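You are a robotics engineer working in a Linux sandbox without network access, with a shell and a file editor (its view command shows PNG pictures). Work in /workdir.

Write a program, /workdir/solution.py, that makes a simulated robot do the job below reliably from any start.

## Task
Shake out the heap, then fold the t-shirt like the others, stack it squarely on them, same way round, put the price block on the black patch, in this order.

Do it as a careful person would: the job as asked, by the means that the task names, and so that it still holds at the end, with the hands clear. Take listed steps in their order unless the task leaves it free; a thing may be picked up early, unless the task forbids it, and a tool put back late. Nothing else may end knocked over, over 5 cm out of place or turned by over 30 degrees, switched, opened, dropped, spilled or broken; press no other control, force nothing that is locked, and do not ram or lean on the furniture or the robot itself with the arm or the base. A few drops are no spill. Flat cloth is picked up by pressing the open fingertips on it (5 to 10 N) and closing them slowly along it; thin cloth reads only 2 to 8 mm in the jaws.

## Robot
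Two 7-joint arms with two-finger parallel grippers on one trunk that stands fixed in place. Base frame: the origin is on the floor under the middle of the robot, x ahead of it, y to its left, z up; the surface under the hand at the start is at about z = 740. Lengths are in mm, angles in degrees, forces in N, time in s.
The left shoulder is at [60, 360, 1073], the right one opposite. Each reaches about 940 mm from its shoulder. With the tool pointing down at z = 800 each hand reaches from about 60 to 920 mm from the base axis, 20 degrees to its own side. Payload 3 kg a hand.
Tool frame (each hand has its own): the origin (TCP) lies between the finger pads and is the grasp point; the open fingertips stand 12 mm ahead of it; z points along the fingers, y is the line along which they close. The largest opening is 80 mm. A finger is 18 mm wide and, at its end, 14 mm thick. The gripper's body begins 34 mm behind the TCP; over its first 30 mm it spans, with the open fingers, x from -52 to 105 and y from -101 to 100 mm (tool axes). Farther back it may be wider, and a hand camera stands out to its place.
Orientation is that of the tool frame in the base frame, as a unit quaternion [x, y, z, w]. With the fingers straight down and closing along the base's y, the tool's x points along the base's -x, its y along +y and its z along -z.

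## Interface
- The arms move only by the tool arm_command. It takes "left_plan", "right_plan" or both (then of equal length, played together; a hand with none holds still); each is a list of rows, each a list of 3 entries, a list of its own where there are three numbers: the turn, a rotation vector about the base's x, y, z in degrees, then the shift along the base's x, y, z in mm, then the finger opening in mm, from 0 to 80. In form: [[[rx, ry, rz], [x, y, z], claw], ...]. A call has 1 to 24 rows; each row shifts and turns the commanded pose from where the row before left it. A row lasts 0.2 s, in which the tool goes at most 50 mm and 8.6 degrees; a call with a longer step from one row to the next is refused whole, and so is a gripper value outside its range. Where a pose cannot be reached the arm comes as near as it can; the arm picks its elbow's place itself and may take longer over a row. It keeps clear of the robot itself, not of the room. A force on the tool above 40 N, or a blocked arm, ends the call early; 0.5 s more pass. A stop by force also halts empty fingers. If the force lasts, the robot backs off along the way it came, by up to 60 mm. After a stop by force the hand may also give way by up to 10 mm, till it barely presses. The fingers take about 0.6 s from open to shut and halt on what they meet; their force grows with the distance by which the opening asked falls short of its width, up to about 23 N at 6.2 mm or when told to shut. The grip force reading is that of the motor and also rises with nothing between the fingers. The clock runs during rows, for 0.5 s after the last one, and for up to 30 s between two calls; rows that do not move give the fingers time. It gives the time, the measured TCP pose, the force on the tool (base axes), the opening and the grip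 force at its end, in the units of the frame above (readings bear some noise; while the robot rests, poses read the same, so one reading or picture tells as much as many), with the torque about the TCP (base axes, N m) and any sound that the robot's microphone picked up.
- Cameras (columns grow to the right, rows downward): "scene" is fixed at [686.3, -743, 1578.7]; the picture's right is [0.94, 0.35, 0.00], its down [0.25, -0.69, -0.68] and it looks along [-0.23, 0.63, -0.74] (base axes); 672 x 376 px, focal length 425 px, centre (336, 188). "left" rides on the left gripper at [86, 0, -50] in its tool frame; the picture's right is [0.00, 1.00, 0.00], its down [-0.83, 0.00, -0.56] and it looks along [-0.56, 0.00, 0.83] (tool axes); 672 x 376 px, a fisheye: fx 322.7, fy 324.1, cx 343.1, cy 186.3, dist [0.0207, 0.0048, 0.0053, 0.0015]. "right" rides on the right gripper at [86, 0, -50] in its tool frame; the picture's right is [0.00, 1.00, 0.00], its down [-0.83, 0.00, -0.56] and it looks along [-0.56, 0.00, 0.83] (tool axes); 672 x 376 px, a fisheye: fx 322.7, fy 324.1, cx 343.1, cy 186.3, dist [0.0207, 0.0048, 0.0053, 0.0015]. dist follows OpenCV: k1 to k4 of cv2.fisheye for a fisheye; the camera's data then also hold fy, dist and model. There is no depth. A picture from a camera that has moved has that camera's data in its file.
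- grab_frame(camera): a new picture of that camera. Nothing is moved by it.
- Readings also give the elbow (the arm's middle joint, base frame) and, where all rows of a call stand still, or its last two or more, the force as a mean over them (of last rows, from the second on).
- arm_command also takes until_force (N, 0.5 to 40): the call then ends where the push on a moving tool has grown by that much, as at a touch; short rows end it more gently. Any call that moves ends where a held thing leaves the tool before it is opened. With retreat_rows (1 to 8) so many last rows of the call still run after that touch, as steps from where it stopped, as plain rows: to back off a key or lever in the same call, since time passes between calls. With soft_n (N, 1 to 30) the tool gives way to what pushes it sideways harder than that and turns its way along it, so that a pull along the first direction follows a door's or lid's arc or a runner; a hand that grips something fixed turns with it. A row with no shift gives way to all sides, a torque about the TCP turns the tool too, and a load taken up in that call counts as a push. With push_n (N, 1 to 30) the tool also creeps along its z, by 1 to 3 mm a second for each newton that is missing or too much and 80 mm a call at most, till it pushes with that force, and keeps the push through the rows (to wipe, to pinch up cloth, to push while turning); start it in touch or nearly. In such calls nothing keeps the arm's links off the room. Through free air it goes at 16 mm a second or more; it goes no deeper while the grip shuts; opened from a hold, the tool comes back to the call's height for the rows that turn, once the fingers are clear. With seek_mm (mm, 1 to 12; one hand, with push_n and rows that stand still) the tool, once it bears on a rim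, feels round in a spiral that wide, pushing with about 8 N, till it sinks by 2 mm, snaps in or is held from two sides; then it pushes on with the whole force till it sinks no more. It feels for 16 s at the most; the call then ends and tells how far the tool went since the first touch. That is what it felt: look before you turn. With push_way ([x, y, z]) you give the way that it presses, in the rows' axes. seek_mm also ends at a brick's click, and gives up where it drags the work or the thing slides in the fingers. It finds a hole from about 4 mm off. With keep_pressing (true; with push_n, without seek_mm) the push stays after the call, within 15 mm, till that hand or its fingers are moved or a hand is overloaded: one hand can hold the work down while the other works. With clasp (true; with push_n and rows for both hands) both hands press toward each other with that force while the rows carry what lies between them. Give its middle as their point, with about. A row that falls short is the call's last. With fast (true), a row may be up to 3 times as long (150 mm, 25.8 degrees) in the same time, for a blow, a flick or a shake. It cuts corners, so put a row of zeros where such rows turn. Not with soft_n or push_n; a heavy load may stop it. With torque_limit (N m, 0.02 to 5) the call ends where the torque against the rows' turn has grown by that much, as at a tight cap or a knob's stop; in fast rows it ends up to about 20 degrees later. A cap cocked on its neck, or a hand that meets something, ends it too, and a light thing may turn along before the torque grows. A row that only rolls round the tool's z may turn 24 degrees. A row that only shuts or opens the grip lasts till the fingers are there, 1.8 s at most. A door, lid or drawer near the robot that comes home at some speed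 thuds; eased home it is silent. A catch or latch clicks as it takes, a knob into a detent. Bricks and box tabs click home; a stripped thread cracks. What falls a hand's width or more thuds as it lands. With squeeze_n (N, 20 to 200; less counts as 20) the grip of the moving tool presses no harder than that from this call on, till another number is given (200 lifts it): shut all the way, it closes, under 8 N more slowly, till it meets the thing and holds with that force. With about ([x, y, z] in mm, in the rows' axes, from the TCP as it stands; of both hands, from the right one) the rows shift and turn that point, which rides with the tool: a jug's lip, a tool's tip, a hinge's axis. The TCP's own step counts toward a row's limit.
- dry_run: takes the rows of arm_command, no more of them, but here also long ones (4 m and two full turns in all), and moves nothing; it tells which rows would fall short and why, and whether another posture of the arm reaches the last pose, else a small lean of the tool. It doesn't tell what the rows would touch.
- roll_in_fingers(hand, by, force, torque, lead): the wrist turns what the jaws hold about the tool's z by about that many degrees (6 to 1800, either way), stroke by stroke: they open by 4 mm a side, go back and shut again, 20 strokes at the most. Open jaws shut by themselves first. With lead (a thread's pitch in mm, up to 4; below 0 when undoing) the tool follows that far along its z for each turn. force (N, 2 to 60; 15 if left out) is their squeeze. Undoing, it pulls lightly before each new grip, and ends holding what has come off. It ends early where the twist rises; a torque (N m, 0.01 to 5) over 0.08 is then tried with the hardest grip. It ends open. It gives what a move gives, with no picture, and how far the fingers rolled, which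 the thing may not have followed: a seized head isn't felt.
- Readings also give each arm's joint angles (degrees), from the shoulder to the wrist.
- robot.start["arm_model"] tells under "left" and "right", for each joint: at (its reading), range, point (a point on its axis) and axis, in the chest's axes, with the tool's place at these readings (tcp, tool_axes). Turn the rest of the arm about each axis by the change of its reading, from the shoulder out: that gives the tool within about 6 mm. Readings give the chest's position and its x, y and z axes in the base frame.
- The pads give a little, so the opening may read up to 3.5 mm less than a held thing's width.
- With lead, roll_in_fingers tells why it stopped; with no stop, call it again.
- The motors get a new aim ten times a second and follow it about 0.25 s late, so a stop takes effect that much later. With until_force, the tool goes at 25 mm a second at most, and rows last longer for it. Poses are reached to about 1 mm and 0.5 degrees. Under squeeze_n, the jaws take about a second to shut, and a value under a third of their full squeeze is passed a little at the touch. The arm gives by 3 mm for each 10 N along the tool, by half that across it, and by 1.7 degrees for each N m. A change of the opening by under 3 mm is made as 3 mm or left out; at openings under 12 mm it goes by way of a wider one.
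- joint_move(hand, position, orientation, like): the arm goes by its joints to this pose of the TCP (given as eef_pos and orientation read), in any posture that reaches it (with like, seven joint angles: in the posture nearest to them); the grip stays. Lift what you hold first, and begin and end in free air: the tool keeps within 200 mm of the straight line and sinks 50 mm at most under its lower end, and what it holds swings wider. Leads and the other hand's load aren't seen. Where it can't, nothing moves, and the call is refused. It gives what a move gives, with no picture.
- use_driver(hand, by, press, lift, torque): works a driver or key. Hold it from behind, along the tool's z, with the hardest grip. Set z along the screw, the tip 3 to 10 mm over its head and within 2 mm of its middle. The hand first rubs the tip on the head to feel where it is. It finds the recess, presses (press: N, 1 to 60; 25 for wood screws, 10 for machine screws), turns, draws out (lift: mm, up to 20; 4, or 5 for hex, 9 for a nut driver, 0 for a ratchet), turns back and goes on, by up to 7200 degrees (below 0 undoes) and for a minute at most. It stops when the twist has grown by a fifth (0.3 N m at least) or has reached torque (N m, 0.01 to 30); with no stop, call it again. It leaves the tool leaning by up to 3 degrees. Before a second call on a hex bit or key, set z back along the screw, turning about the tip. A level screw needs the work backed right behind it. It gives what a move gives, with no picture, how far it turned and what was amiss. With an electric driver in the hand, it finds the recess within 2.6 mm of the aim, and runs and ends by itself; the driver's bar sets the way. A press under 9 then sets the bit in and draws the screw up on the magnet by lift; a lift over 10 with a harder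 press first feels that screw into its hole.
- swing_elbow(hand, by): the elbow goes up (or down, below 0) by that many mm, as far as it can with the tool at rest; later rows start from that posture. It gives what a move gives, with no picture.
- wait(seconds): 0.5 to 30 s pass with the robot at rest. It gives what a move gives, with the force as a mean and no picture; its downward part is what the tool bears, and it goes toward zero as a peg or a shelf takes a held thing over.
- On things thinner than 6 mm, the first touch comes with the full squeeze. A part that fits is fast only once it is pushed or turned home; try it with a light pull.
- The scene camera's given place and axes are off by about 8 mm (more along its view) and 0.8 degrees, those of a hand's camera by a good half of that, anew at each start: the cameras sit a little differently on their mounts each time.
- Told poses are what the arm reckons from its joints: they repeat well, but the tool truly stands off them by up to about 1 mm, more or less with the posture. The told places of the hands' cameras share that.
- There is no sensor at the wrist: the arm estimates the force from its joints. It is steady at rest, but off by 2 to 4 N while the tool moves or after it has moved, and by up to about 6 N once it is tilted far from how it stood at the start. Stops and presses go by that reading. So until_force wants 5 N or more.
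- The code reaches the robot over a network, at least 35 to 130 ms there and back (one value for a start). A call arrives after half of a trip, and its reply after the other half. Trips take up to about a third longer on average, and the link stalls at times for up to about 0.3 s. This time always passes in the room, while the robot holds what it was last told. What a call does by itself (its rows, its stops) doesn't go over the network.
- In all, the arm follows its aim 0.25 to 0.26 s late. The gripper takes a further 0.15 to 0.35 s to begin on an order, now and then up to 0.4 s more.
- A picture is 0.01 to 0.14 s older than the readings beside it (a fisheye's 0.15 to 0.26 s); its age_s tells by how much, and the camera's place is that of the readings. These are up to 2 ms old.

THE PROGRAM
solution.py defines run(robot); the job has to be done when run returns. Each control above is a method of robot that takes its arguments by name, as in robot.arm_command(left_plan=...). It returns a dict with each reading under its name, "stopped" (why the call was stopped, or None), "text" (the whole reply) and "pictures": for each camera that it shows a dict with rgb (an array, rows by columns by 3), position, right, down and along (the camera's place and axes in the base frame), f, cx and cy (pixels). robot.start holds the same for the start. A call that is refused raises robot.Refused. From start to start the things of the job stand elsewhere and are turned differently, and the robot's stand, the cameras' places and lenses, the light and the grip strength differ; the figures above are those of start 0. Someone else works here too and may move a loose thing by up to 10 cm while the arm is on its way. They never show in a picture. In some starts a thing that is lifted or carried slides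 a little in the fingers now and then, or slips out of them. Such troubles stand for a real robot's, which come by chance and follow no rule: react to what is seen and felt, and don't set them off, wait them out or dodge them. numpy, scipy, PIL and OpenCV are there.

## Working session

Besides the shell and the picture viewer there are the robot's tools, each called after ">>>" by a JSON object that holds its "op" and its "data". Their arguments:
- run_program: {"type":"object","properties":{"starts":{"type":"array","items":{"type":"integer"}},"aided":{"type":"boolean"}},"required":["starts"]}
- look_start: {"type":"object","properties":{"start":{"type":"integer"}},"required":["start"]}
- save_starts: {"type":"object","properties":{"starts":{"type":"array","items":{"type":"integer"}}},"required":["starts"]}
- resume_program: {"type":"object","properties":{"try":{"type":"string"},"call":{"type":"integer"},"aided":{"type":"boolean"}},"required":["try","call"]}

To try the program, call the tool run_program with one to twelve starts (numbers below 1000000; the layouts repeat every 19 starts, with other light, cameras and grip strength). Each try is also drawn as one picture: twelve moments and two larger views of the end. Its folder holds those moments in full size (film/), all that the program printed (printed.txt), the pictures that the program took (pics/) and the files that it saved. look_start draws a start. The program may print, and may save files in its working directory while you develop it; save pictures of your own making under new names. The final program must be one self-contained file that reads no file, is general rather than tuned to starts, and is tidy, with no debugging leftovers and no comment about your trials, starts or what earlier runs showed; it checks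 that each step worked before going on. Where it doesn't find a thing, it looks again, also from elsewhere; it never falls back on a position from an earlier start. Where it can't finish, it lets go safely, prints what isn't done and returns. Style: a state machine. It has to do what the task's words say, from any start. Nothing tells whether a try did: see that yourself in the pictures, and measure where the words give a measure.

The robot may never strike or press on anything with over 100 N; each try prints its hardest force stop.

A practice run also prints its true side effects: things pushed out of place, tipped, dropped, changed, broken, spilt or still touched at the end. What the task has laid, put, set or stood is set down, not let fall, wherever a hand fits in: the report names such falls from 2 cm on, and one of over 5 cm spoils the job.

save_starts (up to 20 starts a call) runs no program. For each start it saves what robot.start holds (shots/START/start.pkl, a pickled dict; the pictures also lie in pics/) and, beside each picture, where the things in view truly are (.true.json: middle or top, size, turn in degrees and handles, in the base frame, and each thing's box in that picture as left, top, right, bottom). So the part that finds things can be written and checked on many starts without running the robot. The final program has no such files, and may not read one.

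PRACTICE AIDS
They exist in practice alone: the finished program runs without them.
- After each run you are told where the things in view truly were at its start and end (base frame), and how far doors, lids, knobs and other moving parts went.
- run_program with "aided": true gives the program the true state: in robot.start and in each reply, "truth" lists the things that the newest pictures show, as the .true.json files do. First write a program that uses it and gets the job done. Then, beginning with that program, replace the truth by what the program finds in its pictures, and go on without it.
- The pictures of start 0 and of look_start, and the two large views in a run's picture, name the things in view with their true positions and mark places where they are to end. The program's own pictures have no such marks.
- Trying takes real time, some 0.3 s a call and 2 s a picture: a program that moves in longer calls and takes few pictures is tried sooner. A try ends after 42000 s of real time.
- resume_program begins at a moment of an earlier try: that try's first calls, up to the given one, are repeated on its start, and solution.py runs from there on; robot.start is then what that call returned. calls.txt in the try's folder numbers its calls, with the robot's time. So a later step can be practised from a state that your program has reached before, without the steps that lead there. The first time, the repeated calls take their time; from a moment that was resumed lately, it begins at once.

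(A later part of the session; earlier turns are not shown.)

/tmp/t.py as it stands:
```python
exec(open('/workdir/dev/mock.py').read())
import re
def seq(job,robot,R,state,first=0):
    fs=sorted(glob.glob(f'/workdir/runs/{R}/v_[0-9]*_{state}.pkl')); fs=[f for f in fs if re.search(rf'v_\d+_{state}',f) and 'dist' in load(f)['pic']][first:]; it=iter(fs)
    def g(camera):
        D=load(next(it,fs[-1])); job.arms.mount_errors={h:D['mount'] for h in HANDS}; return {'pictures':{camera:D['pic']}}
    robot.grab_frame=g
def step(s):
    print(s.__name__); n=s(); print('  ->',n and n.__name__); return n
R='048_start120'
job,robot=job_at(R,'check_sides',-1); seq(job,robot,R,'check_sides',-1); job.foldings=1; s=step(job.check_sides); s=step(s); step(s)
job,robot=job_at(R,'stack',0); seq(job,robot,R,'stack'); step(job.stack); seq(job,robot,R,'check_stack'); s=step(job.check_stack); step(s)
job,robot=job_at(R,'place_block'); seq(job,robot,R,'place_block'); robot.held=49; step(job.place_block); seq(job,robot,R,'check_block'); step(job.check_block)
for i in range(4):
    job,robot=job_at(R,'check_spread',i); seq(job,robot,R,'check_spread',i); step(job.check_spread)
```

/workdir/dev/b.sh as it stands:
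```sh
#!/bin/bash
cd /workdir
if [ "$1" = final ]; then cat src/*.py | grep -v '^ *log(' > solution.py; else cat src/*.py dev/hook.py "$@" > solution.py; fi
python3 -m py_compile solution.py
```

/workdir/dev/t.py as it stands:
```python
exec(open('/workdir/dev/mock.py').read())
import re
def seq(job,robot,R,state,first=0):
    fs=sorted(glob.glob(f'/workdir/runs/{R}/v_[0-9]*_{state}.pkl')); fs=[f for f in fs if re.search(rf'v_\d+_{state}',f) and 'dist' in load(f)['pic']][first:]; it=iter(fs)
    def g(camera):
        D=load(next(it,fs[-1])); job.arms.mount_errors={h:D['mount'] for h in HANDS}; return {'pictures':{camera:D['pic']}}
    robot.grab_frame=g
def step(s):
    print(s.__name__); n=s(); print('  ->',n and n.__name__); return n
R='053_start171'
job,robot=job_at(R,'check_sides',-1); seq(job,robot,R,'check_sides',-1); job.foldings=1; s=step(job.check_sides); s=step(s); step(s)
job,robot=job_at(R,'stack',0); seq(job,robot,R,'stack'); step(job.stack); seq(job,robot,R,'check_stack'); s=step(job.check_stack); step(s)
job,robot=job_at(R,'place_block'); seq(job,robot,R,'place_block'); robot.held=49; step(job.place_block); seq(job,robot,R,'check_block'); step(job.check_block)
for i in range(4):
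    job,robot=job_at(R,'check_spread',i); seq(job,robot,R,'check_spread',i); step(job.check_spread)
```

```bash
cd /workdir && python3 - <<'E'
s=open('dev/t.py').read()
s=s.replace("    def g(camera):\n","    def g(camera):\n        if camera=='scene': return {}\n")
open('dev/t.py','w').write(s)
E
python3 dev/t.py 2>&1 | grep -A12 '^stack' ; grep SKEW runs/053_start171/log.txt; cat src/20_vision.py | head -330
```

```text
stack
      go ('l', [604, 440, 940], 9) ('r', [639, -275, 1036], 9)
    PILE [ 612. -284.] 2.0
      go ('l', [531, 19, 1006], 10) ('r', [610, -376, 940], 10)
    PACKET [506.  37.] -2 188 173 fill 0.92 neck [-82.  -3.]
      go ('l', [587, 111, 868], 15) ('r', [585, -39, 867], 15)
      go ('l', [587, 111, 758], 11) ('r', [585, -39, 757], 11)
      go ('l', [487, 115, 1020], 12) ('r', [485, -39, 1020], 12)
    {}
    SKEW [77.1, -83.3]
      go ('l', [728, -199, 1015], 18) ('r', [736, -353, 1015], 18)
    {}
      go ('l', [538, -209, 814], 17) ('r', [546, -363, 814], 17)
SKEW [76.1, -80.3]

# ---------------------------------------------------------------- vision

class Picture:
    """A hand camera's picture as lightness, greenness and yellowness against the table top."""

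    def __init__(self, data, mount_error=np.zeros(6)):
        self.data = data
        self.remount(mount_error)
        red, green, blue = cv2.split(np.log(cv2.GaussianBlur(data['rgb'].astype('f4'), (0, 0), .8) + 4))
        tones = np.dstack([green, green - red, green - blue])
        middle = tones[60:260, 120:550].reshape(-1, 3)
        self.tones = (tones - np.median(middle[middle[:, 1] < .12], axis=0)).astype('f4')
        self.clear = np.zeros(green.shape, 'f4')
        self.clear[3:270, 25:-25] = self.clear[270:-3, 250:440] = 1     # free of the open fingers

    def remount(self, error):
        """Allow for a camera that sits off its told place by a shift and a turn, in its own axes."""
        axes = np.array([self.data[axis] for axis in ('right', 'down', 'along')], float)
        self.position = self.data['position'] + error[:3] @ axes
        self.axes = Rotation.from_rotvec(error[3:], degrees=True).as_matrix().T @ axes
        return self

    def project(self, points):
        data = self.data
        x, y, z = ((points - self.position) @ axis for axis in self.axes)
        radius = np.hypot(x, y) + 1e-9
        angle = np.arctan2(radius, z)
        scale = angle * np.polyval([*data['dist'][::-1], 1], angle ** 2) / radius
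        column = np.where(angle < 1.1, data['cx'] + data['f'] * scale * x, -9)
        return column.astype('f4'), (data['cy'] + data['fy'] * scale * y).astype('f4')


class TopView:
    """What a picture shows of the level plane at height z, as a map."""

    def __init__(self, picture, centre, z, half=360, step=2):
        self.picture, self.centre, self.step = picture, np.array(centre[:2], float), step
        self.size = int(2 * half / step)
        offsets = (self.size / 2 - np.arange(self.size)) * step
        self.xy = self.centre + np.dstack(np.meshgrid(offsets, offsets, indexing='ij'))
        columns, rows = picture.project(np.dstack([self.xy, np.full(self.xy.shape[:2], z)]))
        self.seen = cv2.remap(picture.clear, columns, rows, cv2.INTER_LINEAR) > .99
        self.light, self.green, self.yellow = cv2.split(cv2.remap(picture.tones, columns, rows, cv2.INTER_LINEAR))

    def pixels(self, points):
        return (self.size / 2 - (points - self.centre) / self.step)[..., ::-1]

    def draw(self, outline):
        image = np.zeros((self.size, self.size), 'u1')
        cv2.fillPoly(image, [np.round(self.pixels(outline) * 16).astype('i4')], 1, shift=4)
        return image > 0

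    def sample(self, mask, points):
        index = np.round(self.pixels(points)).astype(int).clip(0, self.size - 1)
        return mask[index[..., 1], index[..., 0]]

    def share(self, mask, frame, ahead, left):
        """The share of a rectangle, given by two ranges in a frame, that the mask covers."""
        return self.sample(mask, frame.points(np.dstack(np.meshgrid(np.arange(*ahead, 4.), np.arange(*left, 4.))))).mean()

    def blobs(self, mask, least_area):
        labels, count = ndi.label(mask)
        areas = np.bincount(labels.ravel()) * self.step ** 2
        return [labels == i for i in range(1, count + 1) if areas[i] >= least_area]


class Cloth:
    """The outline of the largest green shirt in a part of a top view, and its white print."""

    def __init__(self, view, within=True):
        self.view = view
        green = ndi.binary_opening((view.green > .25) & view.seen & within, np.ones((2, 2)))
        if green.sum() * view.step ** 2 < 4000:
            raise Trouble('no shirt in view')
        labels, _ = ndi.label(ndi.binary_dilation(green, iterations=8 // view.step))
        green &= labels == np.argmax(np.bincount(labels[green]))
        near = ndi.distance_transform_edt(~green) * view.step < 50
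        hull = ndi.binary_fill_holes(ndi.distance_transform_edt(near) * view.step > 49)
        ring = near & ~ndi.binary_dilation(hull, iterations=12 // view.step) & view.seen
        pale = (view.yellow < min(0, np.median(view.yellow[ring])) - .04) | (view.light > np.median(view.light[ring]) + .25)
        pale &= view.light > np.median(view.light[green]) + .5
        self.print = ndi.binary_opening(hull & ~green & pale, iterations=2)
        self.mask = ndi.binary_fill_holes(ndi.binary_closing(green | self.print, iterations=2))
        self.points = view.xy[self.mask]
        self.centre = self.points.mean(0)
        self.area, self.print_area = (mask.sum() * view.step ** 2 for mask in (self.mask, self.print))
        self.whole = view.seen[ndi.binary_dilation(self.mask, iterations=3)].all()

    def share(self, frame, ahead, left):
        return self.view.share(self.mask, frame, ahead, left)

    def still_shows(self, picture, point):
        """Whether a newer picture shows the same outline round a point."""
        view = TopView(picture, point, TABLE_Z + 8, 40)
        now, before = view.green[view.seen] > .25, self.view.sample(self.mask, view.xy[view.seen])
        return (now & before).sum() >= .35 * (now | before).sum()

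    def prints_alike(self, earlier):
        """Whether the print lies just where it lay in an earlier picture."""
        before = earlier.view.sample(earlier.print, self.view.xy)
        return (self.print & before).sum() > .7 * (self.print | before).sum()

    def sides(self, frame, ahead):
        """How far the cloth goes to the left and to the right at some way ahead in a frame."""
        along, left = frame.local(self.points).T
        off = np.abs(along - ahead)
        row = left[off < off.min() + 8]
        return row.max(), row.min()

    def inward(self, point):
        return unit(self.points[norm(self.points - point) < 40].mean(0) - point)

    def tip(self, direction):
        return self.points[np.argmax(self.points @ direction)]

    def corners(self, widest=.4):
        """Corners of the outline, each with the share of a disc round it that is cloth."""
        radius = 30 // self.view.step
        disc = (np.hypot(*np.mgrid[-radius:radius + 1, -radius:radius + 1]) <= radius).astype('f4')
        filled = cv2.filter2D(self.mask.astype('f4'), -1, disc / disc.sum())
        filled[~self.mask | ndi.binary_erosion(self.mask)] = 1
        found = []
        while filled.min() < widest:
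            point = self.view.xy[np.unravel_index(np.argmin(filled), filled.shape)]
            found.append((point, float(filled.min())))
            filled[norm(self.view.xy - point) < 35] = 1
        return found

    def edges(self, shortest, longest, widest=.4):
        """Pairs of corners, each as a frame in its middle that heads out of the cloth, and its width."""
        corners = [point for point, _ in self.corners(widest)]
        return [(Frame((p + q) / 2, heading(q - p) - 90), norm(q - p))
                for p in corners for q in corners if shortest < norm(q - p) < longest]

    def cuff_corners(self):
        return [frame.point(0, side * width / 2) for frame, width in self.edges(58, 95) for side in (1, -1)
                if self.share(frame, (-30, -8), (8 - width / 2, width / 2 - 8)) > .95
                and self.share(frame, (10, 25), (-width / 2, width / 2)) < .05]

    def cuffs(self, ahead):
        """A free cuff's corner, or else the corner farthest ahead, and the one a sleeve span from it."""
        corners = np.array([point for point, _ in self.corners()] or [self.centre])
        free = sorted(self.cuff_corners(), key=lambda corner: -corner @ ahead) + [corners[np.argmax(corners @ ahead)]]
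        pairs = [(cuff, corners[np.argmax(norm(corners - cuff))]) for cuff in free]
        return next((pair for pair in pairs if 340 < math.dist(*pair) < 460), None)

    def hem(self):
        """The hem's frame and width, if it lies free with both its corners."""
        def fit(edge):
            frame, half = edge[0], edge[1] / 2
            outside = (((12, 40), (-half, half)), ((-120, 0), (half + 14, half + 40)), ((-120, 0), (-half - 40, -half - 14)))
            return self.share(frame, (-150, -10), (10 - half, half - 10)) * np.prod([1 - self.share(frame, *o) for o in outside])
        best = max(self.edges(250, 315) + self.edges(250, 315, .46), key=fit, default=None)
        return best if best and fit(best) > .75 else None

    def fit_shirt(self):
        """The frame in which the outline of a spread shirt fits best, and how well (0 to 1)."""
        def overlap(pose):
            drawn = self.view.draw(Frame(pose[:2], pose[2]).points(SHIRT))
            return (drawn & self.mask).sum() / (drawn | self.mask).sum()
        pose = max((vec(*self.centre, angle) for angle in range(-180, 180, 10)), key=overlap)
        steps = np.vstack([np.zeros(3), np.diag([1, 1, .4]), -np.diag([1, 1, .4])])
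        for size in (8, 4, 2, 1):
            while True:
                better = max(pose + size * steps, key=overlap)
                if np.array_equal(better, pose):
                    break
                pose = better
        return Frame(pose[:2], pose[2]), overlap(pose)

    def fit_collar(self, frame):
        """The frame of a shirt, shifted to where the two points of its collar lie now."""
        offsets = []
        for side in (1, -1):
            around = frame.local(self.points) - np.multiply(COLLAR_POINT, (1, side))
            around = around[norm(around) < norm(around).min() + 32]
            offsets.append(around[np.argsort(around @ (1, -.25 * side))[:4]].mean(0))
        return frame.moved(*np.mean(offsets, 0))

    def neck(self, frame):
        """The middle of the neck opening of a folded shirt, whose frame heads away from it."""
        ahead, left = frame.local(self.points).T
        stations = np.arange(-100, 101, 2)
        outline = np.array([ahead[np.abs(left - station) < 1.6].min(initial=ahead.min() + 50) for station in stations])

        def fit(middle):
            near = np.abs(stations - middle) <= 66
            across = stations[near] - middle
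            rest = outline[near] - np.interp(np.abs(across), _NECK_LINE[:, 1], _NECK_LINE[:, 0] - _NECK_LINE[0, 0])
            line = np.polyfit(across, rest, 1)
            return np.abs(rest - np.polyval(line, across)).mean(), line[1], middle
        return frame.point(*min(fit(middle) for middle in range(-34, 35))[1:])

    def fit_strip(self, frame):
        """The frame of a shirt with its sleeves folded in, from a rough one, and its width at the chest."""
        for _ in range(2):
            collar = frame.local(self.points)[:, 0].min()
            stations = np.arange(-140, 0, 15.)
            frame = frame.moved(collar - SHIRT[:, 0].min())
            left, right = np.array([self.sides(frame, ahead) for ahead in stations]).T
            slope, offset = np.polyfit(stations, (left + right) / 2, 1)
            frame = frame.moved(0, offset, math.degrees(math.atan(slope)))
        return frame, np.median(left - right)


def mount_errors(cloth, pictures):
    """The errors of the hand cameras' mounts with which all pictures of flat cloth agree on its outline."""
    contour = max(cv2.findContours(cloth.mask.astype('u1'), cv2.RETR_EXTERNAL, cv2.CHAIN_APPROX_NONE)[0], key=len)[::4, 0]
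    outline = cloth.view.xy[contour[:, 1], contour[:, 0]]
    along = np.roll(outline, 2, 0) - np.roll(outline, -2, 0)
    probes = outline[:, None] + (along[:, ::-1] * (1, -1) / (norm(along)[:, None] + 1e-9))[:, None] * np.arange(-28, 29)[:, None]
    probes = np.dstack([probes, np.full(probes.shape[:2], TABLE_Z + 4)])

    def depths(errors):
        """For each picture and each probe across the outline, how much of the probe lies on cloth."""
        found = []
        for hand, error in zip(HANDS, errors.reshape(2, 6)):
            for picture in pictures[hand]:
                where = picture.remount(error).project(probes)[::-1]
                green, clear = (ndi.map_coordinates(image, where, order=1) for image in (picture.tones[..., 1], picture.clear))
                green = (5 * green - .75).clip(0, 1)
                crosses = (np.abs(green[:, 2] - green[:, -3]) > .9) & (clear.min(1) > .99)
                found.append(np.ma.array(green.sum(1), mask=~crosses))
        return np.ma.array(found)
    unusable = depths(np.zeros(12)).mask

    def misfit(errors):
        depth = np.ma.array(depths(errors).data, mask=unusable)
        depth -= depth.mean(0)
        return np.r_[(depth - depth.mean(1, keepdims=True)).compressed(), errors * np.tile([.4, .4, .4, 3, 3, 3], 2)]
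    fit = least_squares(lambda errors: misfit(errors - 10), np.full(12, 10.), loss='soft_l1', diff_step=.01, ftol=1e-4)
    log('MOUNT', (fit.x - 10).round(2).tolist(), (~unusable).sum(1), np.percentile(np.abs(fit.fun), [50, 80]).round(2).tolist(), fit.nfev)
    if np.percentile(np.abs(fit.fun), 80) > 2.5 or (~unusable).sum(1).min() < 20:
        raise Trouble('the pictures of the shirt do not agree')
    return dict(zip(HANDS, fit.x.reshape(2, 6) - 10))


def find_board(picture, near, half=360):
    """The frame of the black patch, heading toward the pile, or None."""
    view = TopView(picture, near, BOARD_Z, half)
    dark = ndi.binary_opening(view.seen & (view.light < -.45) & (np.abs(view.green) < .22) & (view.yellow < 0), iterations=2)
    for blob in view.blobs(dark, 3600):
        frame, length, width = bounding_frame(view.xy[blob], 0)
        if length > width:
            frame, length, width = frame.moved(turn=90), width, length
        area = cv2.contourArea(cv2.convexHull(view.xy[blob].astype('f4')))
        if abs(length - 70) > 14 or abs(width - 100) > 14 or area < .87 * length * width:
            continue
        for frame in (frame, frame.moved(turn=180)):
            if view.share(view.green > .25, frame, (100, 230), (-80, 80)) > .3:
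                return Frame(frame.origin, wrap(frame.angle))
    return None


def writing_on(view, blob):
    """The points of the red price on a white blob; none if there is too little or too much red."""
    red = view.xy[ndi.binary_erosion(blob) & (view.green < np.percentile(view.green[blob], 75) - .11)]
    return red if 60 < len(red) * view.step ** 2 < 800 else red[:0]


def find_block(picture, near, half=360, priced=True):
    """The frame of the price block, a small white thing on bare wood, with red writing if priced; or None."""
    view = TopView(picture, near, TABLE_Z + BLOCK_HEIGHT, half, step=1.5)
    wood = cv2.resize(ndi.median_filter(view.yellow[::8, ::8], 11), view.yellow.shape)
    white = ndi.binary_opening(view.seen & (view.yellow < wood - .045), iterations=3)
    for blob in view.blobs(ndi.binary_fill_holes(white), 1100):
        if blob.sum() * view.step ** 2 > 3600:
            continue
        ring = ndi.binary_dilation(blob, iterations=7) & ~ndi.binary_dilation(blob, iterations=2)
        writing = writing_on(view, blob)
        if (not view.seen[ring].all() or np.percentile(np.abs(view.green[ring] - np.median(view.green[ring])), 65) > .04
                or np.percentile(view.light[blob], 80) < np.median(view.light[ring]) + .08 or (priced and not len(writing))):
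            continue
        marks = writing if priced else view.xy[blob]
        frame, length, width = bounding_frame(view.xy[blob], long_axis(marks))
        if 42 < length < 75 and 24 < width < 62:
            top_only = length < 54 and width < 34
            return frame if top_only else Frame(marks.mean(0), frame.angle)
    return None


def find_block_on_board(picture, board, priced):
    """The frame of the price block where it stands on the free end of the board, or None."""
    view = TopView(picture, board.origin, BOARD_Z + BLOCK_HEIGHT, 150, step=1.5)
    bright = view.seen & (board.distance((-42, 50, 100), view.xy) < 0) & (view.light > -.35) & (view.green < .1)
    if not bright.any():
        return None
    white = bright & (view.yellow < np.percentile(view.yellow[bright], 70) - .15)
    for blob in view.blobs(ndi.binary_opening(ndi.binary_fill_holes(ndi.binary_closing(white, iterations=2)), iterations=5), 1000):
        frame, length, width = bounding_frame(view.xy[blob], long_axis(view.xy[blob]))
        if 42 < length < 70 and 24 < width < 50 and (len(writing_on(view, blob)) or not priced):
            return frame
    return None


def price_shows(picture, middle, *half_sides):
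    """Whether the red price shows on a rectangle in space."""
    points = middle + np.dstack(np.mgrid[-1:1:25j, -1:1:25j]) @ half_sides
    green = ndi.map_coordinates(picture.tones[..., 1], picture.project(points)[::-1], order=1)
    return (green < np.percentile(green, 75) - .11).mean() > .035


def find_table(pictures, inside):
    """The edges of the table top round some points on it, as (outward normal, offset).

    Where no edge shows, the top is taken to end just beyond these points."""
    centre = inside.mean(0)
    views = [TopView(picture, centre, TABLE_Z, 800, 4) for picture in pictures]
    seen = [(ndi.binary_erosion(view.seen, iterations=3) & (view.xy[..., 0] > 195)).astype('f4') for view in views]
    slopes = []
    for view in views:
        tones = cv2.GaussianBlur(np.dstack([view.light, 2 * (view.yellow - view.green)]), (0, 0), 1)
        slopes.append(np.dstack([np.gradient(tones, axis=0), np.gradient(tones, axis=1)]))
    offsets = np.arange(-760, 760, 4.)
    grid = np.dstack(np.meshgrid(offsets, np.arange(-420, 420, 12.), indexing='ij'))

    def sides(angle):
        """The clearest edge on each of four sides. An edge shows in every picture that sees its place."""
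        found = []
        for frame in (Frame(centre, angle), Frame(centre, angle + 90)):
            where, normal = cv2.split(views[0].pixels(frame.points(grid)).astype('f4')), frame.ahead
            steps = []
            for slope, valid in zip(slopes, seen):
                slope = cv2.remap(slope, *where, cv2.INTER_LINEAR)
                step = norm(cv2.blur(slope[..., :2] * normal[0] + slope[..., 2:] * normal[1], (5, 1)))
                steps.append(np.where(cv2.remap(valid, *where, cv2.INTER_NEAREST) > 0, ndi.maximum_filter1d(step, 7, axis=0), np.inf))
            strength = ndi.gaussian_filter1d((np.nan_to_num(np.min(steps, 0), posinf=0) - .015).clip(0, .05).mean(1), 1.5)
            for side in (1, -1):
                known = (side * frame.local(inside)[:, 0]).max()
```

```bash
cd /workdir && dev/b.sh final && grep -n 'log(' solution.py; grep -n -i 'truth\|open(\|pickle' solution.py; wc -l solution.py; awk 'length>140' solution.py | wc -l; python3 -m pyflakes solution.py 2>&1 | head; md5sum solution.py; cp -r src dev/src_054
```

```text
158:        red, green, blue = cv2.split(np.log(cv2.GaussianBlur(data['rgb'].astype('f4'), (0, 0), .8) + 4))
532:    def in_the_open(self, frame, half_width):
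1232:        free = self.layout.in_the_open(work.moved(20, -125 * side), 25)
1264:        top, free = TABLE_Z + length + 12, self.layout.in_the_open(work, half)
1461 solution.py
0
python3.13: No module named pyflakes
909e310e95bd4ed906fb2051d8d24cc3  solution.py
```

>>> {"op": "run_program", "data": {"starts": [200,201,202,203,204,205,206,207,208,209,210,211], "aided": false}}

```text
start 200: the program ran to its end; ended at 336 s after 271 calls; force stops 0; side effects: none; picture: runs/054_start200/film.png
truly, at the start (base frame, mm): green t-shirt middle [646.0, 500.0, 775.0], its own corners (two of the hem, then the upper outer ends) [[610.0, 407.0, 742.0], [672.0, 474.0, 741.0], [745.0, 522.0, 741.0], [545.0, 526.0, 741.0]], the middle of its top edge [667.0, 603.0, 748.0], 22% lying open; price block middle [633.0, -149.0, 755.0], turned -56.0 degrees; black patch top [810.0, -255.0, 754.0], turned -41.0 degrees; folded green t-shirt middle [921.0, -133.0, 782.0], turned -40.0 degrees; pine display board middle [889.0, -165.0, 747.0], turned -41.0 degrees; folded green t-shirt middle [920.0, -124.0, 762.0], turned -42.0 degrees
truly, at the end (base frame, mm): green t-shirt middle [916.0, -141.0, 805.0], its own corners (two of the hem, then the upper outer ends) [[948.0, -63.0, 799.0], [1003.0, -128.0, 800.0], [975.0, -160.0, 813.0], [928.0, -127.0, 805.0]], the middle of its top edge [985.0, -60.0, 794.0], 32% lying open; price block middle [811.0, -247.0, 769.0], turned -40.0 degrees; black patch top [816.0, -247.0, 754.0], turned -40.0 degrees; pine display board middle [893.0, -155.0, 747.0], turned -40.0 degrees; folded green t-shirt middle [925.0, -123.0, 782.0], turned -38.0 degrees; desk lamp middle [736.0, -722.0, 1088.0], turned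 -135.0 degrees; folded green t-shirt middle [922.0, -113.0, 762.0], turned -41.0 degrees
Done

start 201: the program ran to its end; ended at 313 s after 235 calls; force stops 0; side effects: none; picture: runs/054_start201/film.png
truly, at the start (base frame, mm): green t-shirt middle [747.0, 156.0, 775.0], its own corners (two of the hem, then the upper outer ends) [[647.0, 149.0, 742.0], [734.0, 122.0, 741.0], [808.0, 75.0, 741.0], [728.0, 258.0, 741.0]], the middle of its top edge [849.0, 179.0, 748.0], 22% lying open; price block middle [296.0, -247.0, 755.0], turned -76.0 degrees; black patch top [383.0, -473.0, 754.0], turned -84.0 degrees; folded green t-shirt middle [548.0, -461.0, 782.0], turned -83.0 degrees; folded green t-shirt middle [553.0, -452.0, 762.0], turned -86.0 degrees; pine display board middle [503.0, -461.0, 747.0], turned -84.0 degrees
truly, at the end (base frame, mm): green t-shirt middle [551.0, -465.0, 805.0], its own corners (two of the hem, then the upper outer ends) [[622.0, -431.0, 801.0], [628.0, -523.0, 797.0], [601.0, -499.0, 803.0], [570.0, -427.0, 801.0]], the middle of its top edge [658.0, -456.0, 789.0], 30% lying open; price block middle [384.0, -472.0, 769.0], turned -84.0 degrees; black patch top [389.0, -473.0, 754.0], turned -84.0 degrees; folded green t-shirt middle [553.0, -460.0, 782.0], turned -83.0 degrees; folded green t-shirt middle [558.0, -452.0, 762.0], turned -86.0 degrees; pine display board middle [508.0, -461.0, 747.0], turned -84.0 degrees
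Done

start 202: the program ran to its end; ended at 327 s after 232 calls; force stops 0; side effects: none; picture: runs/054_start202/film.png
truly, at the start (base frame, mm): green t-shirt middle [708.0, 174.0, 775.0], its own corners (two of the hem, then the upper outer ends) [[609.0, 186.0, 742.0], [689.0, 143.0, 741.0], [753.0, 83.0, 741.0], [708.0, 278.0, 741.0]], the middle of its top edge [813.0, 179.0, 748.0], 22% lying open; price block middle [370.0, -248.0, 755.0], turned -96.0 degrees; black patch top [404.0, -445.0, 754.0], turned -94.0 degrees; folded green t-shirt middle [568.0, -460.0, 782.0], turned -93.0 degrees; folded green t-shirt middle [574.0, -455.0, 762.0], turned -95.0 degrees; pine display board middle [523.0, -453.0, 747.0], turned -94.0 degrees
truly, at the end (base frame, mm): green t-shirt middle [566.0, -459.0, 807.0], its own corners (two of the hem, then the upper outer ends) [[651.0, -426.0, 798.0], [612.0, -494.0, 805.0], [596.0, -475.0, 805.0], [591.0, -435.0, 809.0]], the middle of its top edge [672.0, -470.0, 794.0], 31% lying open; price block middle [409.0, -446.0, 769.0], turned -94.0 degrees; black patch top [411.0, -445.0, 754.0], turned -94.0 degrees; folded green t-shirt middle [575.0, -460.0, 782.0], turned -93.0 degrees; folded green t-shirt middle [581.0, -455.0, 762.0], turned -95.0 degrees; pine display board middle [530.0, -453.0, 747.0], turned -94.0 degrees
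Done

start 203: the program ran to its end; ended at 522 s after 363 calls; force stops 0; side effects: none; picture: runs/054_start203/film.png
truly, at the start (base frame, mm): green t-shirt middle [719.0, 116.0, 775.0], its own corners (two of the hem, then the upper outer ends) [[625.0, 82.0, 742.0], [717.0, 80.0, 741.0], [801.0, 56.0, 741.0], [672.0, 209.0, 741.0]], the middle of its top edge [810.0, 168.0, 748.0], 23% lying open; price block middle [359.0, -289.0, 755.0], turned -106.0 degrees; black patch top [392.0, -460.0, 754.0], turned -91.0 degrees; folded green t-shirt middle [557.0, -467.0, 782.0], turned -90.0 degrees; folded green t-shirt middle [563.0, -462.0, 762.0], turned -92.0 degrees; pine display board middle [512.0, -462.0, 747.0], turned -91.0 degrees
truly, at the end (base frame, mm): green t-shirt middle [548.0, -464.0, 806.0], its own corners (two of the hem, then the upper outer ends) [[621.0, -400.0, 801.0], [611.0, -500.0, 807.0], [577.0, -488.0, 805.0], [561.0, -448.0, 802.0]], the middle of its top edge [655.0, -473.0, 794.0], 31% lying open; price block middle [394.0, -461.0, 769.0], turned -91.0 degrees; black patch top [395.0, -461.0, 754.0], turned -89.0 degrees; folded green t-shirt middle [560.0, -463.0, 782.0], turned -88.0 degrees; folded green t-shirt middle [566.0, -457.0, 762.0], turned -90.0 degrees; pine display board middle [515.0, -460.0, 747.0], turned -89.0 degrees
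draw_out: the shirt is not drawn out
Done

start 204: the program ran to its end; ended at 328 s after 269 calls; force stops 3, the hardest at 42 N; side effects: none; picture: runs/054_start204/film.png
truly, at the start (base frame, mm): green t-shirt middle [763.0, 183.0, 775.0], its own corners (two of the hem, then the upper outer ends) [[663.0, 185.0, 742.0], [748.0, 150.0, 741.0], [817.0, 97.0, 741.0], [753.0, 286.0, 741.0]], the middle of its top edge [867.0, 198.0, 748.0], 23% lying open; price block middle [294.0, -251.0, 755.0], turned -108.0 degrees; black patch top [360.0, -447.0, 754.0], turned -94.0 degrees; folded green t-shirt middle [524.0, -461.0, 782.0], turned -93.0 degrees; folded green t-shirt middle [530.0, -457.0, 762.0], turned -95.0 degrees; pine display board middle [479.0, -455.0, 747.0], turned -94.0 degrees
truly, at the end (base frame, mm): green t-shirt middle [520.0, -460.0, 806.0], its own corners (two of the hem, then the upper outer ends) [[594.0, -408.0, 798.0], [565.0, -521.0, 805.0], [558.0, -453.0, 807.0], [570.0, -399.0, 807.0]], the middle of its top edge [632.0, -473.0, 793.0], 31% lying open; price block middle [366.0, -447.0, 769.0], turned -96.0 degrees; black patch top [367.0, -447.0, 754.0], turned -95.0 degrees; folded green t-shirt middle [531.0, -466.0, 782.0], turned -94.0 degrees; folded green t-shirt middle [536.0, -461.0, 762.0], turned -96.0 degrees; pine display board middle [487.0, -458.0, 747.0], turned -95.0 degrees
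fetch_board: stopped in row 3 (right hand): the force on the tool passed its limit at 40 N (the readings are from after the stop); the commanded pose is now the measured one
fetch_board: stopped in row 3 (right hand): the force on the tool passed its limit at 42 N (the readings are from after the stop); the commanded pose is now the measured one
fetch_board: stopped in row 6 (right hand): the force on the tool passed its limit at 40 N (the readings are from after the stop); the commanded pose is now the measured one
Done

start 205: the program ran to its end; ended at 389 s after 306 calls; force stops 0; side effects: none; picture: runs/054_start205/film.png
truly, at the start (base frame, mm): green t-shirt middle [654.0, 406.0, 775.0], its own corners (two of the hem, then the upper outer ends) [[594.0, 326.0, 742.0], [671.0, 374.0, 741.0], [755.0, 400.0, 741.0], [563.0, 458.0, 741.0]], the middle of its top edge [701.0, 500.0, 748.0], 23% lying open; price block middle [647.0, -201.0, 755.0], turned -23.0 degrees; black patch top [827.0, -314.0, 754.0], turned -35.0 degrees; pine display board middle [896.0, -216.0, 747.0], turned -35.0 degrees
truly, at the end (base frame, mm): green t-shirt middle [921.0, -175.0, 805.0], its own corners (two of the hem, then the upper outer ends) [[922.0, -72.0, 799.0], [1016.0, -138.0, 798.0], [983.0, -164.0, 810.0], [943.0, -158.0, 813.0]], the middle of its top edge [977.0, -88.0, 794.0], 30% lying open; price block middle [826.0, -305.0, 769.0], turned -33.0 degrees; black patch top [829.0, -306.0, 754.0], turned -33.0 degrees; pine display board middle [894.0, -205.0, 747.0], turned -33.0 degrees; folded green t-shirt middle [921.0, -169.0, 782.0], turned -32.0 degrees; folded green t-shirt middle [917.0, -160.0, 762.0], turned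 -34.0 degrees
Done

start 206: the program ran to its end; ended at 567 s after 407 calls; force stops 0; side effects: none; picture: runs/054_start206/film.png
truly, at the start (base frame, mm): green t-shirt middle [713.0, -103.0, 775.0], its own corners (two of the hem, then the upper outer ends) [[622.0, -144.0, 742.0], [713.0, -139.0, 741.0], [798.0, -157.0, 741.0], [659.0, -14.0, 741.0]], the middle of its top edge [800.0, -44.0, 748.0], 23% lying open; price block middle [294.0, -484.0, 755.0], turned -96.0 degrees; black patch top [345.0, -668.0, 754.0], turned -90.0 degrees; desk lamp middle [-40.0, -981.0, 1088.0], turned -180.0 degrees; top left craft chest drawer middle [-131.0, -959.0, 693.0], slid to 0.0 (shut 0.0, open 343.0)
truly, at the end (base frame, mm): green t-shirt middle [506.0, -668.0, 804.0], its own corners (two of the hem, then the upper outer ends) [[591.0, -624.0, 800.0], [584.0, -757.0, 799.0], [528.0, -666.0, 797.0], [525.0, -631.0, 808.0]], the middle of its top edge [606.0, -664.0, 794.0], 31% lying open; price block middle [344.0, -669.0, 769.0], turned -89.0 degrees; black patch top [347.0, -666.0, 754.0], turned -89.0 degrees; folded green t-shirt middle [512.0, -668.0, 782.0], turned -88.0 degrees; folded green t-shirt middle [518.0, -662.0, 762.0], turned -90.0 degrees; pine display board middle [467.0, -665.0, 747.0], turned -89.0 degrees
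truly, parts that move: top left craft chest drawer slides from 0 (shut) to 343 (open) mm: 0 at the start, 0 to 0 on the way, 0 at the end
Done

start 207: the program ran to its end; ended at 348 s after 279 calls; force stops 0; side effects: none; picture: runs/054_start207/film.png
truly, at the start (base frame, mm): green t-shirt middle [649.0, 357.0, 775.0], its own corners (two of the hem, then the upper outer ends) [[629.0, 259.0, 742.0], [678.0, 336.0, 741.0], [743.0, 395.0, 741.0], [545.0, 366.0, 741.0]], the middle of its top edge [653.0, 462.0, 748.0], 22% lying open; price block middle [640.0, -222.0, 755.0], turned -42.0 degrees; black patch top [793.0, -296.0, 754.0], turned -47.0 degrees; pine display board middle [880.0, -214.0, 747.0], turned -47.0 degrees; folded green t-shirt middle [915.0, -186.0, 782.0], turned -45.0 degrees; folded green t-shirt middle [916.0, -178.0, 762.0], turned -48.0 degrees
truly, at the end (base frame, mm): green t-shirt middle [914.0, -181.0, 805.0], its own corners (two of the hem, then the upper outer ends) [[935.0, -87.0, 801.0], [990.0, -174.0, 803.0], [944.0, -199.0, 808.0], [941.0, -162.0, 806.0]], the middle of its top edge [988.0, -102.0, 792.0], 31% lying open; price block middle [796.0, -292.0, 769.0], turned -45.0 degrees; black patch top [798.0, -291.0, 754.0], turned -44.0 degrees; pine display board middle [881.0, -204.0, 747.0], turned -44.0 degrees; folded green t-shirt middle [915.0, -175.0, 782.0], turned -43.0 degrees; folded green t-shirt middle [916.0, -166.0, 762.0], turned -45.0 degrees
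Done

start 208: the program ran to its end; ended at 991 s after 705 calls; force stops 0; side effects: none; picture: runs/054_start208/film.png
truly, at the start (base frame, mm): green t-shirt middle [644.0, 549.0, 775.0], its own corners (two of the hem, then the upper outer ends) [[594.0, 463.0, 742.0], [665.0, 520.0, 741.0], [745.0, 555.0, 741.0], [549.0, 590.0, 741.0]], the middle of its top edge [681.0, 647.0, 748.0], 23% lying open; price block middle [629.0, -55.0, 755.0], turned -34.0 degrees; black patch top [764.0, -170.0, 754.0], turned -49.0 degrees; folded green t-shirt middle [891.0, -64.0, 782.0], turned -48.0 degrees; pine display board middle [854.0, -91.0, 747.0], turned -49.0 degrees; folded green t-shirt middle [891.0, -57.0, 762.0], turned -50.0 degrees
truly, at the end (base frame, mm): green t-shirt middle [887.0, -65.0, 805.0], its own corners (two of the hem, then the upper outer ends) [[900.0, 26.0, 799.0], [976.0, -49.0, 799.0], [902.0, -61.0, 797.0], [904.0, -69.0, 806.0]], the middle of its top edge [964.0, 9.0, 794.0], 32% lying open; price block middle [770.0, -157.0, 769.0], turned -45.0 degrees; black patch top [771.0, -162.0, 754.0], turned -47.0 degrees; desk lamp middle [736.0, -651.0, 1088.0], turned -135.0 degrees; desk lamp switch middle [754.0, -735.0, 882.0], slid to -0.0 (shut 0.0, open 2.0); pine display board middle [858.0, -80.0, 747.0], turned -47.0 degrees; top left craft chest drawer middle [656.0, -700.0, 693.0], slid to 0.0 (shut 0.0, open 343.0); folded green t-shirt middle [893.0, -53.0, 782.0], turned -46.0 degrees
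truly, parts that move: desk lamp switch slides from 0 (shut) to 2 (open) mm: -0 at the start, -0 to -0 on the way, -0 at the end; top left craft chest drawer slides from 0 (shut) to 343 (open) mm: 0 at the start, 0 to 0 on the way, 0 at the end
draw_out: a move is out of reach
place_block: stopped in row 9 (right hand): the held thing left the tool; the commanded pose is now the measured one
Done

start 209: the program ran to its end; ended at 638 s after 452 calls; force stops 0; side effects: none; picture: runs/054_start209/film.png
truly, at the start (base frame, mm): green t-shirt middle [748.0, 158.0, 775.0], its own corners (two of the hem, then the upper outer ends) [[649.0, 172.0, 742.0], [728.0, 127.0, 741.0], [791.0, 66.0, 741.0], [750.0, 262.0, 741.0]], the middle of its top edge [853.0, 161.0, 748.0], 23% lying open; price block middle [343.0, -235.0, 755.0], turned -92.0 degrees; black patch top [413.0, -412.0, 754.0], turned -90.0 degrees; folded green t-shirt middle [578.0, -417.0, 782.0], turned -89.0 degrees; folded green t-shirt middle [584.0, -411.0, 762.0], turned -92.0 degrees; pine display board middle [533.0, -413.0, 747.0], turned -90.0 degrees
truly, at the end (base frame, mm): green t-shirt middle [571.0, -413.0, 805.0], its own corners (two of the hem, then the upper outer ends) [[658.0, -349.0, 799.0], [647.0, -452.0, 805.0], [583.0, -441.0, 797.0], [581.0, -390.0, 797.0]], the middle of its top edge [673.0, -415.0, 794.0], 31% lying open; price block middle [413.0, -410.0, 769.0], turned -91.0 degrees; black patch top [417.0, -409.0, 754.0], turned -90.0 degrees; folded green t-shirt middle [581.0, -413.0, 782.0], turned -89.0 degrees; folded green t-shirt middle [588.0, -407.0, 762.0], turned -91.0 degrees; pine display board middle [537.0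, -409.0, 747.0], turned -90.0 degrees
draw_out: the shirt is not drawn out
Done

start 210: the program ran to its end; ended at 347 s after 282 calls; force stops 0; side effects: none; picture: runs/054_start210/film.png
truly, at the start (base frame, mm): green t-shirt middle [677.0, 442.0, 775.0], its own corners (two of the hem, then the upper outer ends) [[641.0, 349.0, 742.0], [703.0, 416.0, 741.0], [776.0, 464.0, 741.0], [577.0, 467.0, 741.0]], the middle of its top edge [698.0, 545.0, 748.0], 23% lying open; price block middle [630.0, -193.0, 755.0], turned -63.0 degrees; black patch top [780.0, -320.0, 754.0], turned -46.0 degrees; pine display board middle [866.0, -236.0, 747.0], turned -46.0 degrees; folded green t-shirt middle [901.0, -207.0, 782.0], turned -44.0 degrees; folded green t-shirt middle [902.0, -199.0, 762.0], turned -47.0 degrees
truly, at the end (base frame, mm): green t-shirt middle [896.0, -205.0, 805.0], its own corners (two of the hem, then the upper outer ends) [[924.0, -117.0, 800.0], [968.0, -191.0, 806.0], [919.0, -175.0, 798.0], [869.0, -141.0, 810.0]], the middle of its top edge [961.0, -122.0, 794.0], 32% lying open; price block middle [779.0, -318.0, 769.0], turned -44.0 degrees; black patch top [783.0, -315.0, 754.0], turned -44.0 degrees; pine display board middle [866.0, -228.0, 747.0], turned -44.0 degrees; folded green t-shirt middle [900.0, -199.0, 782.0], turned -43.0 degrees; folded green t-shirt middle [901.0, -190.0, 762.0], turned -45.0 degrees
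Done

start 211: the program ran to its end; ended at 393 s after 277 calls; force stops 0; side effects: none; picture: runs/054_start211/film.png
truly, at the start (base frame, mm): green t-shirt middle [664.0, 80.0, 775.0], its own corners (two of the hem, then the upper outer ends) [[580.0, 27.0, 742.0], [669.0, 44.0, 741.0], [756.0, 38.0, 741.0], [599.0, 161.0, 741.0]], the middle of its top edge [743.0, 150.0, 748.0], 23% lying open; price block middle [315.0, -329.0, 755.0], turned -98.0 degrees; black patch top [337.0, -526.0, 754.0], turned -98.0 degrees; folded green t-shirt middle [499.0, -553.0, 782.0], turned -97.0 degrees; folded green t-shirt middle [504.0, -549.0, 762.0], turned -99.0 degrees; pine display board middle [455.0, -543.0, 747.0], turned -98.0 degrees
truly, at the end (base frame, mm): green t-shirt middle [490.0, -551.0, 807.0], its own corners (two of the hem, then the upper outer ends) [[559.0, -512.0, 799.0], [540.0, -613.0, 800.0], [517.0, -555.0, 803.0], [521.0, -500.0, 813.0]], the middle of its top edge [595.0, -569.0, 796.0], 32% lying open; price block middle [343.0, -527.0, 769.0], turned -99.0 degrees; black patch top [345.0, -528.0, 754.0], turned -99.0 degrees; folded green t-shirt middle [507.0, -557.0, 782.0], turned -97.0 degrees; folded green t-shirt middle [512.0, -553.0, 762.0], turned -100.0 degrees; pine display board middle [464.0, -546.0, 747.0], turned -99.0 degrees
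Done
```

```bash
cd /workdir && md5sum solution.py
cat > dev/ev54.py <<'E'
import numpy as np
D={
200:((916,-141),[(948,-63),(1003,-128)],(985,-60),(925,-123),-38,(811,-247),-40,(816,-247),-40,(889,-165),-41,(893,-155),-40),
201:((551,-465),[(622,-431),(628,-523)],(658,-456),(553,-460),-83,(384,-472),-84,(389,-473),-84,(503,-461),-84,(508,-461),-84),
202:((566,-459),[(651,-426),(612,-494)],(672,-470),(575,-460),-93,(409,-446),-94,(411,-445),-94,(523,-453),-94,(530,-453),-94),
203:((548,-464),[(621,-400),(611,-500)],(655,-473),(560,-463),-88,(394,-461),-91,(395,-461),-89,(512,-462),-91,(515,-460),-89),
204:((520,-460),[(594,-408),(565,-521)],(632,-473),(531,-466),-94,(366,-447),-96,(367,-447),-95,(479,-455),-94,(487,-458),-95),
205:((921,-175),[(922,-72),(1016,-138)],(977,-88),(921,-169),-32,(826,-305),-33,(829,-306),-33,(896,-216),-35,(894,-205),-33),
206:((506,-668),[(591,-624),(584,-757)],(606,-664),(512,-668),-88,(344,-669),-89,(347,-666),-89,(465,-668),-90,(467,-665),-89),
207:((914,-181),[(935,-87),(990,-174)],(988,-102),(915,-175),-43,(796,-292),-45,(798,-291),-44,(880,-214),-47,(881,-204),-44),
208:((887,-65),[(900,26),(976,-49)],(964,9),(893,-53),-46,(770,-157),-45,(771,-162),-47,(854,-91),-49,(858,-80),-47),
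209:((571,-413),[(658,-349),(647,-452)],(673,-415),(581,-413),-89,(413,-410),-91,(417,-409),-90,(533,-413),-90,(537,-409),-90),
210:((896,-205),[(924,-117),(968,-191)],(961,-122),(900,-199),-43,(779,-318),-44,(783,-315),-44,(866,-236),-46,(866,-228),-44),
211:((490,-551),[(559,-512),(540,-613)],(595,-569),(507,-557),-97,(343,-527),-99,(345,-528),-99,(455,-543),-98,(464,-546),-99)}
for k,(mid,hem,neck,pile,turn,blk,bt,patch,pt,b0,t0,b1,t1) in D.items():
    a=np.radians(turn+90); R=np.array([[np.cos(a),np.sin(a)],[-np.sin(a),np.cos(a)]]); L=lambda p:(R@(np.array(p)-pile)).round().astype(int).tolist()
    print(k,'mid',L(mid),'neck',L(neck),'hem',[L(h) for h in hem],'block off',round(np.hypot(*np.subtract(blk,patch))),bt-pt,'board off',round(np.hypot(*np.subtract(b0,b1))),t1-t0)
E
python3 dev/ev54.py; ls runs/054_start200 runs/054_start200/film; ls runs/054_start200/pics | tail -12
```

```text
909e310e95bd4ed906fb2051d8d24cc3  solution.py
200 mid [-20, -4] neck [87, -8] hem [[61, 19], [44, -65]] block off 5 0 board off 11 1
201 mid [-3, -5] neck [105, -9] hem [[72, 20], [67, -72]] block off 5 0 board off 5 0
202 mid [-9, 1] neck [97, -5] hem [[74, 38], [39, -32]] block off 2 0 board off 7 0
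203 mid [-12, -1] neck [95, -13] hem [[63, 61], [50, -39]] block off 1 -2 board off 4 2
204 mid [-11, 5] neck [101, 0] hem [[59, 62], [38, -52]] block off 1 -1 board off 9 -1
205 mid [-5, -3] neck [98, -5] hem [[83, 51], [77, -64]] block off 3 0 board off 11 2
206 mid [-6, 0] neck [94, 1] hem [[80, 41], [69, -91]] block off 4 0 board off 4 1
207 mid [-5, -3] neck [103, -4] hem [[78, 45], [52, -54]] block off 2 -1 board off 10 3
208 mid [-13, -4] neck [94, -5] hem [[60, 52], [62, -55]] block off 5 2 board off 12 2
209 mid [-10, 0] neck [92, -4] hem [[78, 63], [65, -40]] block off 4 -1 board off 6 0
210 mid [-7, -1] neck [98, 8] hem [[76, 38], [52, -44]] block off 5 0 board off 8 2
211 mid [-18, 4] neck [89, -1] hem [[46, 51], [40, -52]] block off 2 0 board off 9 -1
runs/054_start200:
calls.txt
film
film.png
pics
printed.txt
solution.py

runs/054_start200/film:
00_0s.png
01_17s.png
02_44s.png
03_66s.png
04_88s.png
05_107s.png
06_139s.png
07_164s.png
08_198s.png
09_234s.png
10_291s.png
11_336s.png
259_right.json
259_right.png
270_right.json
270_right.png
282_right.json
282_right.png
285_right.json
285_right.png
288_right.json
288_right.png
304_right.json
304_right.png
```

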